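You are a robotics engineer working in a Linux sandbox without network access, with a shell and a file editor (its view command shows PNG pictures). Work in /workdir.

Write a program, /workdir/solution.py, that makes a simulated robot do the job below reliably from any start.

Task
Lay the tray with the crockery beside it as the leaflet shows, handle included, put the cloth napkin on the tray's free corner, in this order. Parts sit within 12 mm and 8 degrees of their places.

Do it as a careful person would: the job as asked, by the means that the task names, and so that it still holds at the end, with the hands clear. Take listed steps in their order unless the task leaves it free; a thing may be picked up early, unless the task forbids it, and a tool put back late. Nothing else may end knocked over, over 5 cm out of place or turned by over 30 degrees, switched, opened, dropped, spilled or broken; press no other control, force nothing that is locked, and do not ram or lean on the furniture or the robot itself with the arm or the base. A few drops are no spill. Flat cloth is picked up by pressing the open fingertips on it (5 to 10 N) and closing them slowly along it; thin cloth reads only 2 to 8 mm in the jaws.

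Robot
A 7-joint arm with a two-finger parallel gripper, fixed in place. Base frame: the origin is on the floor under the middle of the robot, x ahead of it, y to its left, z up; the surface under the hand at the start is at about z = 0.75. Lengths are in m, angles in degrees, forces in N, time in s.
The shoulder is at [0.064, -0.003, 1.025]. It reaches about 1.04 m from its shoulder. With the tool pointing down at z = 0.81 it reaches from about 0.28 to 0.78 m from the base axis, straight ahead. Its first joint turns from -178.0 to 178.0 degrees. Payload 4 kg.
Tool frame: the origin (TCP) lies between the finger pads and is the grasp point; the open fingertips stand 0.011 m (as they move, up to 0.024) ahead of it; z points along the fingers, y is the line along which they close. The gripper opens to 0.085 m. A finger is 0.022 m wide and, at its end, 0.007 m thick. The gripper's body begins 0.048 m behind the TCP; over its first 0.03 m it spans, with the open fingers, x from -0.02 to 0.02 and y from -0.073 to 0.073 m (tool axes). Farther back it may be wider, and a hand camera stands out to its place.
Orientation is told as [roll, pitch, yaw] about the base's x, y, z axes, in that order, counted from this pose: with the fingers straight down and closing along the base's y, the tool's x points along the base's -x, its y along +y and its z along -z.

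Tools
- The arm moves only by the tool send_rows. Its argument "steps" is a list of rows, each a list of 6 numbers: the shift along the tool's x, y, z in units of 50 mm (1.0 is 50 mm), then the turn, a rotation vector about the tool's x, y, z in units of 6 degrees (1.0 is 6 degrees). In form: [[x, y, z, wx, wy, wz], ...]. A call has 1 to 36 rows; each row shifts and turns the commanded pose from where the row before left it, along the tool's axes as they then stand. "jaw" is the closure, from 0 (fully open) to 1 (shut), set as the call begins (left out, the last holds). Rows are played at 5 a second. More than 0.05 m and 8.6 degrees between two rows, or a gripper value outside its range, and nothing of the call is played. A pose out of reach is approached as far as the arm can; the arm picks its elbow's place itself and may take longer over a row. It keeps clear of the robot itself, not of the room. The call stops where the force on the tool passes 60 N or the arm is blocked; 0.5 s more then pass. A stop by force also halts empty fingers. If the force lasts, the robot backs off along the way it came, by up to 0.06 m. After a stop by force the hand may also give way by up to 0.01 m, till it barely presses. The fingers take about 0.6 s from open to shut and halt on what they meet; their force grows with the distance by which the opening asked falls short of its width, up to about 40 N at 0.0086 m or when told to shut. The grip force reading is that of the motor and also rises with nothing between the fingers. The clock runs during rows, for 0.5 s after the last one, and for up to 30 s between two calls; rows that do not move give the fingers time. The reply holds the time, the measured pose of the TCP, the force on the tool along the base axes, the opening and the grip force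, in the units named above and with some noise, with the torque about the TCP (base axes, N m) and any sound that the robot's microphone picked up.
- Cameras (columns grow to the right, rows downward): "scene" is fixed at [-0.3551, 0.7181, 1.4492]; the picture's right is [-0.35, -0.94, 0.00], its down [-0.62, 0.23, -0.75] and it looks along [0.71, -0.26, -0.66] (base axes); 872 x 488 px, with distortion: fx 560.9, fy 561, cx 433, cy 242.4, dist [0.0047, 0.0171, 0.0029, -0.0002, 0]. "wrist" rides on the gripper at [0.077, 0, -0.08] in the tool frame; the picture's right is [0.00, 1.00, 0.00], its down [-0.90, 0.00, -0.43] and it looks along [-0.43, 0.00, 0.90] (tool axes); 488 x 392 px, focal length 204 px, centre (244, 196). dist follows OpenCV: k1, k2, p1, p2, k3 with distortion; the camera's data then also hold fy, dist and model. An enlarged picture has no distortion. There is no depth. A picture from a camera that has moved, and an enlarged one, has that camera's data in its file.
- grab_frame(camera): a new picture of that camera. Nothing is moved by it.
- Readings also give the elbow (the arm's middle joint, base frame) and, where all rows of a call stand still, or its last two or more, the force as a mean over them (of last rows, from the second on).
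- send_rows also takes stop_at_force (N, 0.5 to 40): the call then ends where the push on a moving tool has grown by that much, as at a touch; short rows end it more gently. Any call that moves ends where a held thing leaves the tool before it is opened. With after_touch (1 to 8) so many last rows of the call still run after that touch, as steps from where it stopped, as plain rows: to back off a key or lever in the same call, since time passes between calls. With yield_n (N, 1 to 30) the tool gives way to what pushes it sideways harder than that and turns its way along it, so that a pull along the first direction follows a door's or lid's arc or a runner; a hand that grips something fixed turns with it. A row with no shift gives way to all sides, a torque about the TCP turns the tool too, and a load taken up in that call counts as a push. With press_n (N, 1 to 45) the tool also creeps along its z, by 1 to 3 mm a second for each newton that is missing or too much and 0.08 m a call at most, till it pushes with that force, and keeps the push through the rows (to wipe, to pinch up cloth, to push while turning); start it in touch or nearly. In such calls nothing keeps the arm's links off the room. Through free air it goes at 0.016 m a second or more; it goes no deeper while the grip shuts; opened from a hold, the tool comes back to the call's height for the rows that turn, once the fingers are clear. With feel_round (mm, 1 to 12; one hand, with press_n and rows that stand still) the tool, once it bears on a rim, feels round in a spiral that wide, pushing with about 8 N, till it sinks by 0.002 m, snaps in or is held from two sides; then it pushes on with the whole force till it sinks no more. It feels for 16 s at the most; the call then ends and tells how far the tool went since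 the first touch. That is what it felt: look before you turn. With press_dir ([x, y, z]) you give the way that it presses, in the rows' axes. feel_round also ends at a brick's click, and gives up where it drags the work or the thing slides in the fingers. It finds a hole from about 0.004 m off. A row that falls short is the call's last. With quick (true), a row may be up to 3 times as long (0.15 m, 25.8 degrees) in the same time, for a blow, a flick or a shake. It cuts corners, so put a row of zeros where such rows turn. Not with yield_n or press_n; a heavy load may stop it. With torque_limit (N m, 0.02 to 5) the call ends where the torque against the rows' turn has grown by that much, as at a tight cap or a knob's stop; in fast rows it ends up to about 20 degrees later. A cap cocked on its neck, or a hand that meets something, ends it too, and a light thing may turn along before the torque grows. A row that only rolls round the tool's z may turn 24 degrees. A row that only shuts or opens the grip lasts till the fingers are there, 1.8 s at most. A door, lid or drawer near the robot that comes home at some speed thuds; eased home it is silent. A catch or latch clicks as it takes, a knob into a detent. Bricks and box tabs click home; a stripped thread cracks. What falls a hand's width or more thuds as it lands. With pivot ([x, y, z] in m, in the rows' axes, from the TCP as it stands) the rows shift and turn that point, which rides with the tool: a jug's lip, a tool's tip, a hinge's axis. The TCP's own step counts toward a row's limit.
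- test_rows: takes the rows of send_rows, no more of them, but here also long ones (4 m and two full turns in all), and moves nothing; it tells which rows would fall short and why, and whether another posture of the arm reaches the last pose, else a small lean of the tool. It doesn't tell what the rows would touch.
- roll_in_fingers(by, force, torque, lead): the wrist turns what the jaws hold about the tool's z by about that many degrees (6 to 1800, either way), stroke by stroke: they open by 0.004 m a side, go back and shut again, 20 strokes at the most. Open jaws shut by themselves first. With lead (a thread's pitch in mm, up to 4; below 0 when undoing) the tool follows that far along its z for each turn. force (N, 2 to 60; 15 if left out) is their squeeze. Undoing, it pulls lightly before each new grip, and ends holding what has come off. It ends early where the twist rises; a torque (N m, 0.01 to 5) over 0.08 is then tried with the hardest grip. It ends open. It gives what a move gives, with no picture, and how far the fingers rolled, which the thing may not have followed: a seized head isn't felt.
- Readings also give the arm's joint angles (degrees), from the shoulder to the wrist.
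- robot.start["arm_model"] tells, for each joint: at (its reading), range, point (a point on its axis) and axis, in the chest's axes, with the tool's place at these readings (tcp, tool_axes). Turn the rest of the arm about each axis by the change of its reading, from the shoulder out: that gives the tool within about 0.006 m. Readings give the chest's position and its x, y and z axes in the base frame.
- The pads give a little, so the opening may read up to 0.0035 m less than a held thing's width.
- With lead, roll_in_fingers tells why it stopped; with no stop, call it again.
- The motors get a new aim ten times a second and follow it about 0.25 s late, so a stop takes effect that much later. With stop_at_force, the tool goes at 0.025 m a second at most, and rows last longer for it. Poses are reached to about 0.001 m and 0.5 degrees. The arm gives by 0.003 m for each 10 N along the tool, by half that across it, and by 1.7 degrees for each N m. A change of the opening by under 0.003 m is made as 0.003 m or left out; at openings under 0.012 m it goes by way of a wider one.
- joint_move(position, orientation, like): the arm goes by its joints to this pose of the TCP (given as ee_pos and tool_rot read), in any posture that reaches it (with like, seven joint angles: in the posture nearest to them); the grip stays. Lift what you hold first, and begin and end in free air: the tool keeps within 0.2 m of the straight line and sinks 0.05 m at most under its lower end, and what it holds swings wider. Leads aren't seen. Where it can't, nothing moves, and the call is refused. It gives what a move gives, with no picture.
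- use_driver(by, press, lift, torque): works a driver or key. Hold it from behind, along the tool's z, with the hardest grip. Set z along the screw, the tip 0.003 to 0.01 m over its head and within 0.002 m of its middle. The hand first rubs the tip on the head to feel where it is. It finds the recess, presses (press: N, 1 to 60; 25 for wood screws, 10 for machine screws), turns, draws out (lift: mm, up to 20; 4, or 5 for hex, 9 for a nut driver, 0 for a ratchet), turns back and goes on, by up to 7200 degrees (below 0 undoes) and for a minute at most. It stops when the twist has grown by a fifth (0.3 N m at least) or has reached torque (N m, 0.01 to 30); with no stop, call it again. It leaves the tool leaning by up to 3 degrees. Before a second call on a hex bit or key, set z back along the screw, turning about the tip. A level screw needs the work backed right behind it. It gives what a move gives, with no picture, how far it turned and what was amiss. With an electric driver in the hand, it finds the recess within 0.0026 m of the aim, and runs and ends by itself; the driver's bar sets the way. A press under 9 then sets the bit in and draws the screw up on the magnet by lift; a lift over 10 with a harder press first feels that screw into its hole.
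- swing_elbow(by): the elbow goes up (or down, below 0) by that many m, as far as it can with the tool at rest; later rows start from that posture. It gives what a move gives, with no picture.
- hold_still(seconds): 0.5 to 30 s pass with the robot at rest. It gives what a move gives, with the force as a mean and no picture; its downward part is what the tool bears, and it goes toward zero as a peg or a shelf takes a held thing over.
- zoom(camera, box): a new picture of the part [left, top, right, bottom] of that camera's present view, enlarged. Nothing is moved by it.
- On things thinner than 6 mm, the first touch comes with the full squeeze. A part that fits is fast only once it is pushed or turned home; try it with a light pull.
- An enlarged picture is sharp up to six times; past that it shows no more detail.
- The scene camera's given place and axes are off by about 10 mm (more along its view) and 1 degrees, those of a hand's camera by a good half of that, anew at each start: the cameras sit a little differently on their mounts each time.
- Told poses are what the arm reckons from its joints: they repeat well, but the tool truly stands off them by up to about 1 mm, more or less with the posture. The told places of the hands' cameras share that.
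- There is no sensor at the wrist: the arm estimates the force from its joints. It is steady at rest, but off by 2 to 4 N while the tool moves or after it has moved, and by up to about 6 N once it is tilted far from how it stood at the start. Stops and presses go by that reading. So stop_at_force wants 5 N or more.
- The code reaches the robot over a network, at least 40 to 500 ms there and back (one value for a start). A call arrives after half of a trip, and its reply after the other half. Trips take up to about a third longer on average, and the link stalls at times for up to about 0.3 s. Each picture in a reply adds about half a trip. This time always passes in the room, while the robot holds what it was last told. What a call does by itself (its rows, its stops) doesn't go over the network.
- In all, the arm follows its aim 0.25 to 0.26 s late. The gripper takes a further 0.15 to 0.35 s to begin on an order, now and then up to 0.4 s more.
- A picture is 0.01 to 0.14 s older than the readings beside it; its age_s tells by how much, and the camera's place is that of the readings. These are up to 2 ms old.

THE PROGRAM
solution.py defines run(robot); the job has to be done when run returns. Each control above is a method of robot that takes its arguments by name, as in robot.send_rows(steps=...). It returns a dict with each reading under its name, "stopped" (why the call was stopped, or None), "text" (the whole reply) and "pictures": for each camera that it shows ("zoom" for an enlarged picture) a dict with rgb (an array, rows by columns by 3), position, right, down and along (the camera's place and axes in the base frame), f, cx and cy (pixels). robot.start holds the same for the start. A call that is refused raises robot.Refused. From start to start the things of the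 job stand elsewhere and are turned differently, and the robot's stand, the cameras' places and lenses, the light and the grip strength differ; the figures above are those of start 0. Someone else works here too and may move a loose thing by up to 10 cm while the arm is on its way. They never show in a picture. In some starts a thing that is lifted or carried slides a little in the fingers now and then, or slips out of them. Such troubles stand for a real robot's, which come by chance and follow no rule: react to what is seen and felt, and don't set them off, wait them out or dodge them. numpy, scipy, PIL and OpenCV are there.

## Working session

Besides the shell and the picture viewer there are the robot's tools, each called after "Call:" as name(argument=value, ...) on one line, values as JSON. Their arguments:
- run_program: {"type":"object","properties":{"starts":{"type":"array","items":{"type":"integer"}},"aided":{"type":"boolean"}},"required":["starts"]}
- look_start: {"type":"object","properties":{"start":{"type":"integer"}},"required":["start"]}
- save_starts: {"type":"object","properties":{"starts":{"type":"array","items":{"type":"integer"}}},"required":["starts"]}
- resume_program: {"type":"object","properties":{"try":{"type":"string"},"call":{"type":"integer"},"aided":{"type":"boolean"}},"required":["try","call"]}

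Start 0 reads:
time: 0.0
ee_pos: [0.2855, 0.3605, 1.0676]
tool_rot: [0.0, 0.0, 0.0]
force: [0.0, 0.0, 0.0]
ft_torque: [0.0, 0.0, 0.0]
gripper_width: 0.0852
grip_force: 0.1
joint angles: [54.8, 16.0, -4.0, 83.6, 1.1, 80.4, 121.2]
elbow: [0.1311, 0.0918, 1.429]
chest position: [-0.0001, -0.0001, 1.0248]
chest axes: [[1.0, 0.0004, 0.0], [-0.0004, 1.0, 0.0], [0.0, 0.0, 1.0]]
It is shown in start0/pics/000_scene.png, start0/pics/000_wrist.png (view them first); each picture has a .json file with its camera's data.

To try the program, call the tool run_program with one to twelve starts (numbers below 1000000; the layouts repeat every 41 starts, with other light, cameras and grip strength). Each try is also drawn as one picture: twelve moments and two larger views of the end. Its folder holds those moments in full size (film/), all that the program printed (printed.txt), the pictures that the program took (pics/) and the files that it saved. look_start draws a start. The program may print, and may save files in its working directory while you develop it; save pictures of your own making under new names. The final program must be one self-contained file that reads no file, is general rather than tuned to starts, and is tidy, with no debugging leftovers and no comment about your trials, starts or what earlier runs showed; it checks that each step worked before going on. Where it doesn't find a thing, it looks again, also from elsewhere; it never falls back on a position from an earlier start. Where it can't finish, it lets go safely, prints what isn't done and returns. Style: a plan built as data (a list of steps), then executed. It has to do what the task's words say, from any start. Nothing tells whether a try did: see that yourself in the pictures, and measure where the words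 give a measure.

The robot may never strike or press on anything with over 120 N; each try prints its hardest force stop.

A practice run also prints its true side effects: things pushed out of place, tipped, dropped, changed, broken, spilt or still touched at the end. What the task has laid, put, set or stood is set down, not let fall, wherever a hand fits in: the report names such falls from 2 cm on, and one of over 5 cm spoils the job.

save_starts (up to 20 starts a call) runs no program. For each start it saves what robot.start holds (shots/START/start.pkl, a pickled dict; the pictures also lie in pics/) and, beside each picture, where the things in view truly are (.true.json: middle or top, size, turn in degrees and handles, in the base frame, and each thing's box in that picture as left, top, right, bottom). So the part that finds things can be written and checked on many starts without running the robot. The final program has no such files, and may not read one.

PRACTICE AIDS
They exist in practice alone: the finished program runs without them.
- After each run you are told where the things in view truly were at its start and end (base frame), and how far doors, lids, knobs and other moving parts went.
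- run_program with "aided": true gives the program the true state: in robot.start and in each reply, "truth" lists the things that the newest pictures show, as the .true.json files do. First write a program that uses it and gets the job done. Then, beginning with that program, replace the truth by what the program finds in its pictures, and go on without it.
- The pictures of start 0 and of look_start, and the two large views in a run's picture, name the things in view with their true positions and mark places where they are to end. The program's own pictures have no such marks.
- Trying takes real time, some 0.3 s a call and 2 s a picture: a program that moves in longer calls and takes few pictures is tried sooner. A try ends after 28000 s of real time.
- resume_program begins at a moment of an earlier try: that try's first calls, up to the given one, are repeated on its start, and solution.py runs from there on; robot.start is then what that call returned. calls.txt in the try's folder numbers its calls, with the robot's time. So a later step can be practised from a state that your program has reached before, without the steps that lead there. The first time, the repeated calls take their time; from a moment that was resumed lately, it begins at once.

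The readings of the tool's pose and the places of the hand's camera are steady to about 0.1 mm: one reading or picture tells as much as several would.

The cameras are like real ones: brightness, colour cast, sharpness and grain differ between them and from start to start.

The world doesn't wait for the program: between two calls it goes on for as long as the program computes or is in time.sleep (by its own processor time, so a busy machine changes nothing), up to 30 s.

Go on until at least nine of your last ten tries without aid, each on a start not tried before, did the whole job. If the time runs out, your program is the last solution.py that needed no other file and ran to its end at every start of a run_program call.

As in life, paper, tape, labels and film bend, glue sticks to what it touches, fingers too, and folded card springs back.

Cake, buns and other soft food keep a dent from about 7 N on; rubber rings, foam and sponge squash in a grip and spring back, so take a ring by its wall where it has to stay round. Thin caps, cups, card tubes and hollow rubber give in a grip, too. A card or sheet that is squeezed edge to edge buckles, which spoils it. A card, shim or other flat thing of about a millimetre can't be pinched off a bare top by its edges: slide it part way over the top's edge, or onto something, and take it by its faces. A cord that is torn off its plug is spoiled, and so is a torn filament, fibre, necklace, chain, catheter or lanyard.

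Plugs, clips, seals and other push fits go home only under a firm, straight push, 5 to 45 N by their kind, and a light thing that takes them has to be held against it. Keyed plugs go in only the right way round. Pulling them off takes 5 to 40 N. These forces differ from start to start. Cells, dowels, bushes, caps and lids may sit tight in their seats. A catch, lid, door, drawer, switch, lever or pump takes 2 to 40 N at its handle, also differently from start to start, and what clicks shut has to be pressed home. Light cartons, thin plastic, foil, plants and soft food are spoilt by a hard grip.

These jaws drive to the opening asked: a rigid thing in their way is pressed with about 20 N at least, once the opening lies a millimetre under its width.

```bash
cd /workdir; ls -laR . | head -50; cat start0/pics/*.json; nproc; free -g; python3 -V; pip list 2>/dev/null
```

```text
.:
total 16
drwxr-xr-x  4 agent agent 4096 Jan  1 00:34 .
drwxr-xr-x 22 root  root  4096 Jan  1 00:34 ..
drwxr-xr-x  2 agent agent 4096 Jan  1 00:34 pics
drwxr-xr-x  3 agent agent 4096 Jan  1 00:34 start0

./pics:
total 8
drwxr-xr-x 2 agent agent 4096 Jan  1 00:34 .
drwxr-xr-x 4 agent agent 4096 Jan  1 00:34 ..

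./start0:
total 12
drwxr-xr-x 3 agent agent 4096 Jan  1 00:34 .
drwxr-xr-x 4 agent agent 4096 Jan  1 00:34 ..
drwxr-xr-x 2 agent agent 4096 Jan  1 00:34 pics

./start0/pics:
total 976
drwxr-xr-x 2 agent agent   4096 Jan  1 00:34 .
drwxr-xr-x 3 agent agent   4096 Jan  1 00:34 ..
-rw-r--r-- 1 agent agent    278 Jan  1  1970 000_scene.json
-rw-r--r-- 1 agent agent 648671 Jan  1  1970 000_scene.png
-rw-r--r-- 1 agent agent    192 Jan  1  1970 000_wrist.json
-rw-r--r-- 1 agent agent 331420 Jan  1  1970 000_wrist.png
{"position": [-0.3551, 0.7181, 1.4492], "right": [-0.3482, -0.9374, 0.0], "down": [-0.6153, 0.2285, -0.7544], "along": [0.7072, -0.2627, -0.6564], "f": 560.9, "cx": 433.0, "cy": 242.4, "fy": 561.0, "dist": [0.0047, 0.0171, 0.0029, -0.0002, 0], "model": "radial", "age_s": 0.036}{"position": [0.2086, 0.36, 1.1484], "right": [-0.0013, 1.0, 0.0005], "down": [0.9021, 0.0009, 0.4315], "along": [0.4315, 0.001, -0.9021], "f": 204.3, "cx": 244.0, "cy": 196.0, "age_s": 0.033}2
               total        used        free      shared  buff/cache   available
Mem:               3           0           3           0           0           3
Swap:              0           0           0
Python 3.13.15
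```

View /workdir/start0/pics/000_scene.png

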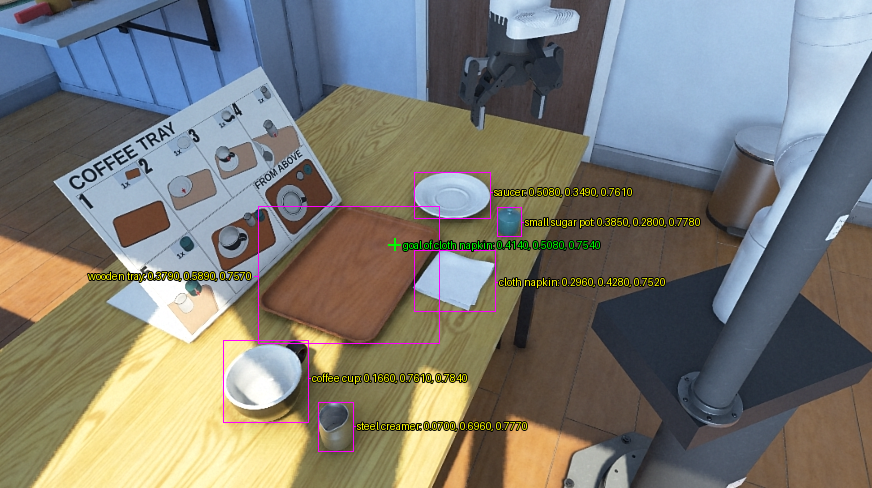

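View /workdir/start0/pics/000_wrist.png

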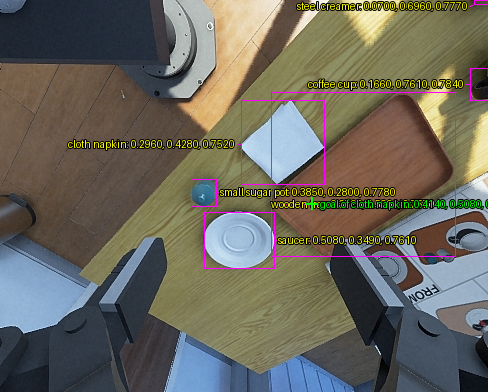

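Call:
save_starts(starts=[0,1,2,3,4,5,6,7,8,9,10,11,12,13,14,15,16,17,18,19])

```text
shots/0: start.pkl, pics/000_scene.true.json, pics/000_wrist.true.json
shots/1: start.pkl, pics/000_scene.true.json, pics/000_wrist.true.json
shots/2: start.pkl, pics/000_scene.true.json, pics/000_wrist.true.json
shots/3: start.pkl, pics/000_scene.true.json, pics/000_wrist.true.json
shots/4: start.pkl, pics/000_scene.true.json, pics/000_wrist.true.json
shots/5: start.pkl, pics/000_scene.true.json, pics/000_wrist.true.json
shots/6: start.pkl, pics/000_scene.true.json, pics/000_wrist.true.json
shots/7: start.pkl, pics/000_scene.true.json, pics/000_wrist.true.json
shots/8: start.pkl, pics/000_scene.true.json, pics/000_wrist.true.json
shots/9: start.pkl, pics/000_scene.true.json, pics/000_wrist.true.json
shots/10: start.pkl, pics/000_scene.true.json, pics/000_wrist.true.json
shots/11: start.pkl, pics/000_scene.true.json, pics/000_wrist.true.json
shots/12: start.pkl, pics/000_scene.true.json, pics/000_wrist.true.json
shots/13: start.pkl, pics/000_scene.true.json, pics/000_wrist.true.json
shots/14: start.pkl, pics/000_scene.true.json, pics/000_wrist.true.json
shots/15: start.pkl, pics/000_scene.true.json, pics/000_wrist.true.json
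shots/16: start.pkl, pics/000_scene.true.json, pics/000_wrist.true.json
shots/17: start.pkl, pics/000_scene.true.json, pics/000_wrist.true.json
shots/18: start.pkl, pics/000_scene.true.json, pics/000_wrist.true.json
shots/19: start.pkl, pics/000_scene.true.json, pics/000_wrist.true.json
```

```bash
cd /workdir; ls shots shots/0 shots/0/pics; cat shots/0/pics/*.true.json; python3 -c "
import pickle
d=pickle.load(open('shots/0/start.pkl','rb'))
for k,v in d.items():
    if k=='pictures':
        for c,p in v.items():
            print(c,{a:(b if a!='rgb' else b.shape) for a,b in p.items()})
    else: print(k,':',v)
import cv2,scipy,numpy,PIL
print(cv2.__version__,scipy.__version__,numpy.__version__,PIL.__version__)
"
```

```text
shots:
0
1
10
11
12
13
14
15
16
17
18
19
2
3
4
5
6
7
8
9

shots/0:
pics
start.pkl

shots/0/pics:
000_scene.json
000_scene.png
000_scene.true.json
000_wrist.json
000_wrist.png
000_wrist.true.json
{"time_s": 0.0, "things": [{"name": "saucer", "centre": [0.508, 0.349, 0.761], "size": [0.155, 0.155, 0.023], "yaw": 141.0, "tilt": 0, "foot_top_z": [0.75, 0.773], "box": [414, 172, 490, 218]}, {"name": "coffee cup", "centre": [0.166, 0.761, 0.784], "size": [0.133, 0.104, 0.069], "yaw": -50.0, "tilt": 0, "foot_top_z": [0.75, 0.819], "box": [223, 340, 308, 422]}, {"name": "steel creamer", "centre": [0.07, 0.696, 0.777], "size": [0.043, 0.043, 0.054], "yaw": -31.0, "tilt": 0, "foot_top_z": [0.75, 0.804], "box": [318, 402, 353, 451]}, {"name": "small sugar pot", "centre": [0.385, 0.28, 0.778], "size": [0.046, 0.046, 0.056], "yaw": -24.0, "tilt": 0, "foot_top_z": [0.75, 0.806], "box": [497, 207, 521, 236]}, {"name": "cloth napkin", "centre": [0.296, 0.428, 0.752], "corners": [[0.373, 0.425, 0.753], [0.298, 0.507, 0.755], [0.218, 0.436, 0.751], [0.297, 0.351,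 0.761]], "top_z": 0.761, "own_corners": [[0.218, 0.436, 0.751], [0.224, 0.422, 0.753], [0.226, 0.428, 0.753], [0.224, 0.431, 0.755]], "lies_open": 0.28, "box": [414, 250, 495, 311]}, {"name": "tray's free corner", "top": [0.414, 0.508, 0.754], "size": [0.114, 0.12], "yaw": -44.0}, {"name": "wooden tray", "centre": [0.379, 0.589, 0.757], "size": [0.306, 0.222, 0.015], "yaw": -44.0, "tilt": 0, "foot_top_z": [0.75, 0.765], "box": [258, 206, 439, 343]}]}{"time_s": 0.0, "things": [{"name": "saucer", "centre": [0.508, 0.349, 0.761], "size": [0.155, 0.155, 0.023], "yaw": 141.0, "tilt": 0, "foot_top_z": [0.75, 0.773], "box": [204, 212, 274, 268]}, {"name": "coffee cup", "centre": [0.166, 0.761, 0.784], "size": [0.133, 0.104, 0.069], "yaw": -50.0, "tilt": 0, "foot_top_z": [0.75, 0.819], "box": [470, 68, 488, 100]}, {"name": "steel creamer", "centre": [0.07, 0.696, 0.777], "size": [0.043, 0.043, 0.054], "yaw": -31.0, "tilt": 0, "foot_top_z": [0.75, 0.804], "box": [474, 0, 488, 4]}, {"name": "small sugar pot", "centre": [0.385, 0.28, 0.778], "size": [0.046, 0.046, 0.056], "yaw": -24.0, "tilt": 0, "foot_top_z": [0.75, 0.806], "box": [191, 179, 216, 206]}, {"name": "cloth napkin", "centre": [0.296, 0.428, 0.752], "corners": [[0.373, 0.425, 0.753], [0.298, 0.507, 0.755], [0.218, 0.436, 0.751], [0.297, 0.351, 0.761]], "top_z": 0.761, "own_corners": [[0.218, 0.436, 0.751], [0.224, 0.422, 0.753], [0.226, 0.428, 0.753], [0.224, 0.431, 0.755]], "lies_open": 0.28, "box": [241, 100, 324, 184]}, {"name": "tray's free corner", "top": [0.414, 0.508, 0.754], "size": [0.114, 0.12], "yaw": -44.0}, {"name": "wooden tray", "centre": [0.379, 0.589, 0.757], "size": [0.306, 0.222, 0.015], "yaw": -44.0, "tilt": 0, "foot_top_z": [0.75, 0.765], "box": [271, 92, 455, 256]}]}stopped : None
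text : time: 0.0
ee_pos: [0.2855, 0.3605, 1.0676]
tool_rot: [0.0, 0.0, 0.0]
force: [0.0, 0.0, 0.0]
ft_torque: [0.0, 0.0, 0.0]
gripper_width: 0.0852
grip_force: 0.1
joint angles: [54.8, 16.0, -4.0, 83.6, 1.1, 80.4, 121.2]
elbow: [0.1311, 0.0918, 1.429]
chest position: [-0.0001, -0.0001, 1.0248]
chest axes: [[1.0, 0.0004, 0.0], [-0.0004, 1.0, 0.0], [0.0, 0.0, 1.0]]
time : 0.0
ee_pos : [0.2855, 0.3605, 1.0676]
tool_rot : [0.0, 0.0, 0.0]
force : [0.0, 0.0, 0.0]
ft_torque : [0.0, 0.0, 0.0]
gripper_width : 0.0852
grip_force : 0.1
joint angles : [54.8, 16.0, -4.0, 83.6, 1.1, 80.4, 121.2]
elbow : [0.1311, 0.0918, 1.429]
chest position : [-0.0001, -0.0001, 1.0248]
chest axes : [[1.0, 0.0004, 0.0], [-0.0004, 1.0, 0.0], [0.0, 0.0, 1.0]]
scene {'position': array([-0.3551,  0.7181,  1.4492]), 'right': array([-0.3482, -0.9374,  0.    ]), 'down': array([-0.6153,  0.2285, -0.7544]), 'along': array([ 0.7072, -0.2627, -0.6564]), 'f': 560.9, 'cx': 433.0, 'cy': 242.4, 'fy': 561.0, 'dist': array([ 0.0047,  0.0171,  0.0029, -0.0002,  0.    ]), 'model': 'radial', 'age_s': 0.036, 'rgb': (488, 872, 3)}
wrist {'position': array([0.2086, 0.36  , 1.1484]), 'right': array([-1.3e-03,  1.0e+00,  5.0e-04]), 'down': array([9.021e-01, 9.000e-04, 4.315e-01]), 'along': array([ 0.4315,  0.001 , -0.9021]), 'f': 204.3, 'cx': 244.0, 'cy': 196.0, 'age_s': 0.033, 'rgb': (392, 488, 3)}
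arm_model : {'at': [54.84, 16.02, -3.97, 83.62, 1.11, 80.38, 121.16], 'range': [[-175.0, 175.0], [-126.0, 126.0], [-175.0, 175.0], [2.0, 145.0], [-175.0, 175.0], [-117.0, 117.0], [-175.0, 175.0]], 'point': [[0.06, 0.0, -0.1284], [0.0644, -0.0031, 0.0], [0.103, 0.0407, 0.2022], [0.131, 0.0915, 0.4045], [0.2319, 0.2707, 0.3699], [0.2858, 0.3601, 0.3522], [0.2857, 0.3603, 0.1848]], 'axis': [[0.0, 0.0, 1.0], [-0.8176, 0.5759, 0.0], [-0.1589, -0.2256, -0.9612], [-0.8539, 0.5201, 0.0191], [-0.5102, -0.8437, 0.1668], [-0.8557, 0.5175, 0.0], [-0.0001, -0.0003, 1.0]], 'slides': [False, False, False, False, False, False, False], 'tcp': [0.2857, 0.3603, 0.0427], 'tool_axes': [[-1.0, 0.0, -0.0001], [0.0, 1.0, 0.0003], [0.0001, 0.0003, -1.0]]}
4.12.0 1.16.1 2.3.5 12.3.0
```

Call:
save_starts(starts=[20,21,22,23,24,25,26,27,28,29,30])

```text
shots/20: start.pkl, pics/000_scene.true.json, pics/000_wrist.true.json
shots/21: start.pkl, pics/000_scene.true.json, pics/000_wrist.true.json
shots/22: start.pkl, pics/000_scene.true.json, pics/000_wrist.true.json
shots/23: start.pkl, pics/000_scene.true.json, pics/000_wrist.true.json
shots/24: start.pkl, pics/000_scene.true.json, pics/000_wrist.true.json
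shots/25: start.pkl, pics/000_scene.true.json, pics/000_wrist.true.json
shots/26: start.pkl, pics/000_scene.true.json, pics/000_wrist.true.json
shots/27: start.pkl, pics/000_scene.true.json, pics/000_wrist.true.json
shots/28: start.pkl, pics/000_scene.true.json, pics/000_wrist.true.json
shots/29: start.pkl, pics/000_scene.true.json, pics/000_wrist.true.json
shots/30: start.pkl, pics/000_scene.true.json, pics/000_wrist.true.json
```

```bash
cd /workdir; mkdir -p tmp; cat > mont.py <<'E'
import sys,cv2,numpy as np
def mont(files,out,cols=2,scale=1.0,labels=None):
    ims=[cv2.imread(f) if isinstance(f,str) else f for f in files]
    h=max(i.shape[0] for i in ims); w=max(i.shape[1] for i in ims)
    rows=(len(ims)+cols-1)//cols
    M=np.zeros((rows*h,cols*w,3),np.uint8)
    for k,i in enumerate(ims):
        i=i.copy()
        if labels: cv2.putText(i,str(labels[k]),(5,20),0,0.7,(0,0,255),2)
        M[k//cols*h:k//cols*h+i.shape[0],k%cols*w:k%cols*w+i.shape[1]]=i
    if scale!=1: M=cv2.resize(M,None,fx=scale,fy=scale,interpolation=cv2.INTER_AREA)
    cv2.imwrite(out,M)
E
python3 -c "
from mont import *
for a in range(0,18,6):
    mont([f'shots/{i}/pics/000_scene.png' for i in range(a,a+6)],f'tmp/m{a}.png',labels=range(a,a+6))
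"
```

```text
(no output)
```

View /workdir/tmp/m0.png

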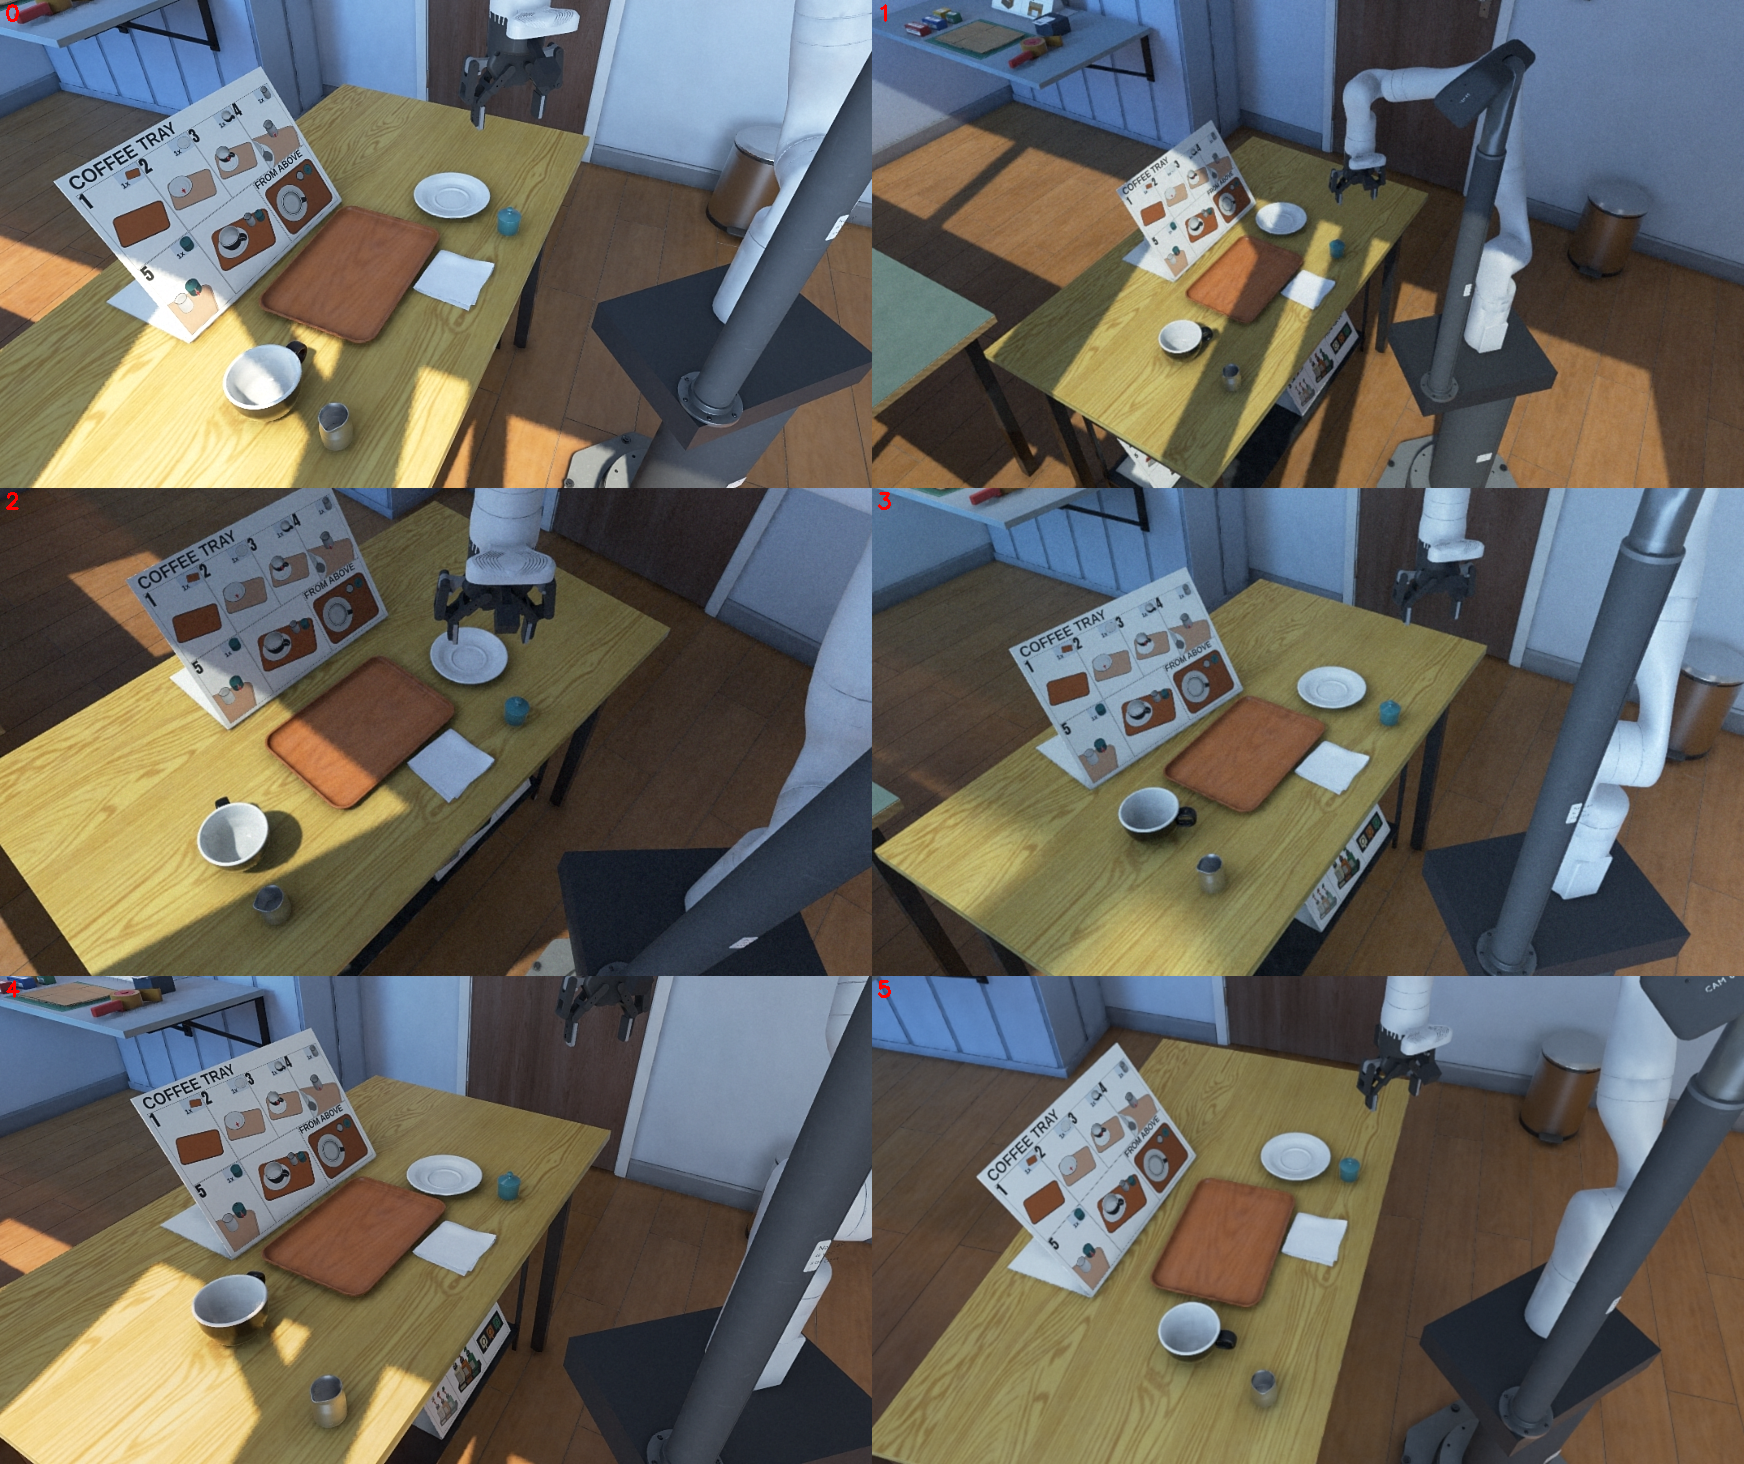

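```bash
cd /workdir; python3 -c "
import json,pickle,numpy as np
for i in range(31):
    t={x['name']:x for x in json.load(open(f'shots/{i}/pics/000_scene.true.json'))['things']}
    d=pickle.load(open(f'shots/{i}/start.pkl','rb'))
    tr=t['wooden tray']; a=np.radians(tr['yaw']); R=np.array([[np.cos(a),np.sin(a)],[-np.sin(a),np.cos(a)]])
    s=f'{i} ee {d[\"ee_pos\"]} {d[\"tool_rot\"]} tray {tr[\"centre\"]} {tr[\"yaw\"]} {tr[\"size\"]}'
    for n in t:
        if n=='wooden tray': continue
        c=t[n].get('centre',t[n].get('top'))
        p=R@(np.array(c[:2])-tr['centre'][:2])
        s+=f' | {n.split()[-1]} {p[0]:.3f} {p[1]:.3f} {t[n].get(\"yaw\",0)-tr[\"yaw\"]:.0f}'
    print(s)
print()
for n in ['saucer','coffee cup','steel creamer','small sugar pot',\"tray's free corner\"]:
    S=set()
    for i in range(31):
        t={x['name']:x for x in json.load(open(f'shots/{i}/pics/000_scene.true.json'))['things']}
        if n in t: S.add((tuple(t[n]['size']),tuple(t[n].get('foot_top_z',[]))))
    print(n,S)
"
```

```text
0 ee [0.2855, 0.3605, 1.0676] [0.0, 0.0, 0.0] tray [0.379, 0.589, 0.757] -44.0 [0.306, 0.222, 0.015] | saucer 0.260 -0.083 185 | cup -0.273 -0.024 -6 | creamer -0.297 -0.138 13 | pot 0.219 -0.218 20 | napkin 0.052 -0.173 44 | corner 0.081 -0.034 0
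1 ee [0.384, 0.2529, 1.004] [0.1, 0.0, 0.1] tray [0.414, 0.554, 0.757] -44.0 [0.306, 0.222, 0.015] | saucer 0.267 0.045 -20 | cup -0.290 -0.021 -34 | creamer -0.320 -0.174 -7 | pot 0.221 -0.173 -37 | napkin 0.053 -0.173 44 | corner 0.082 -0.035 0
2 ee [0.3145, 0.3576, 1.0881] [0.0, 0.0, 0.0] tray [0.414, 0.554, 0.757] -44.0 [0.306, 0.222, 0.015] | saucer 0.267 -0.035 177 | cup -0.292 -0.022 71 | creamer -0.323 -0.151 -16 | pot 0.213 -0.195 7 | napkin 0.053 -0.173 44 | corner 0.083 -0.034 0Traceback (most recent call last):
  File "<string>", line 6, in <module>
    tr=t['wooden tray']; a=np.radians(tr['yaw']); R=np.array([[np.cos(a),np.sin(a)],[-np.sin(a),np.cos(a)]])
       ~^^^^^^^^^^^^^^^
KeyError: 'wooden tray'
```

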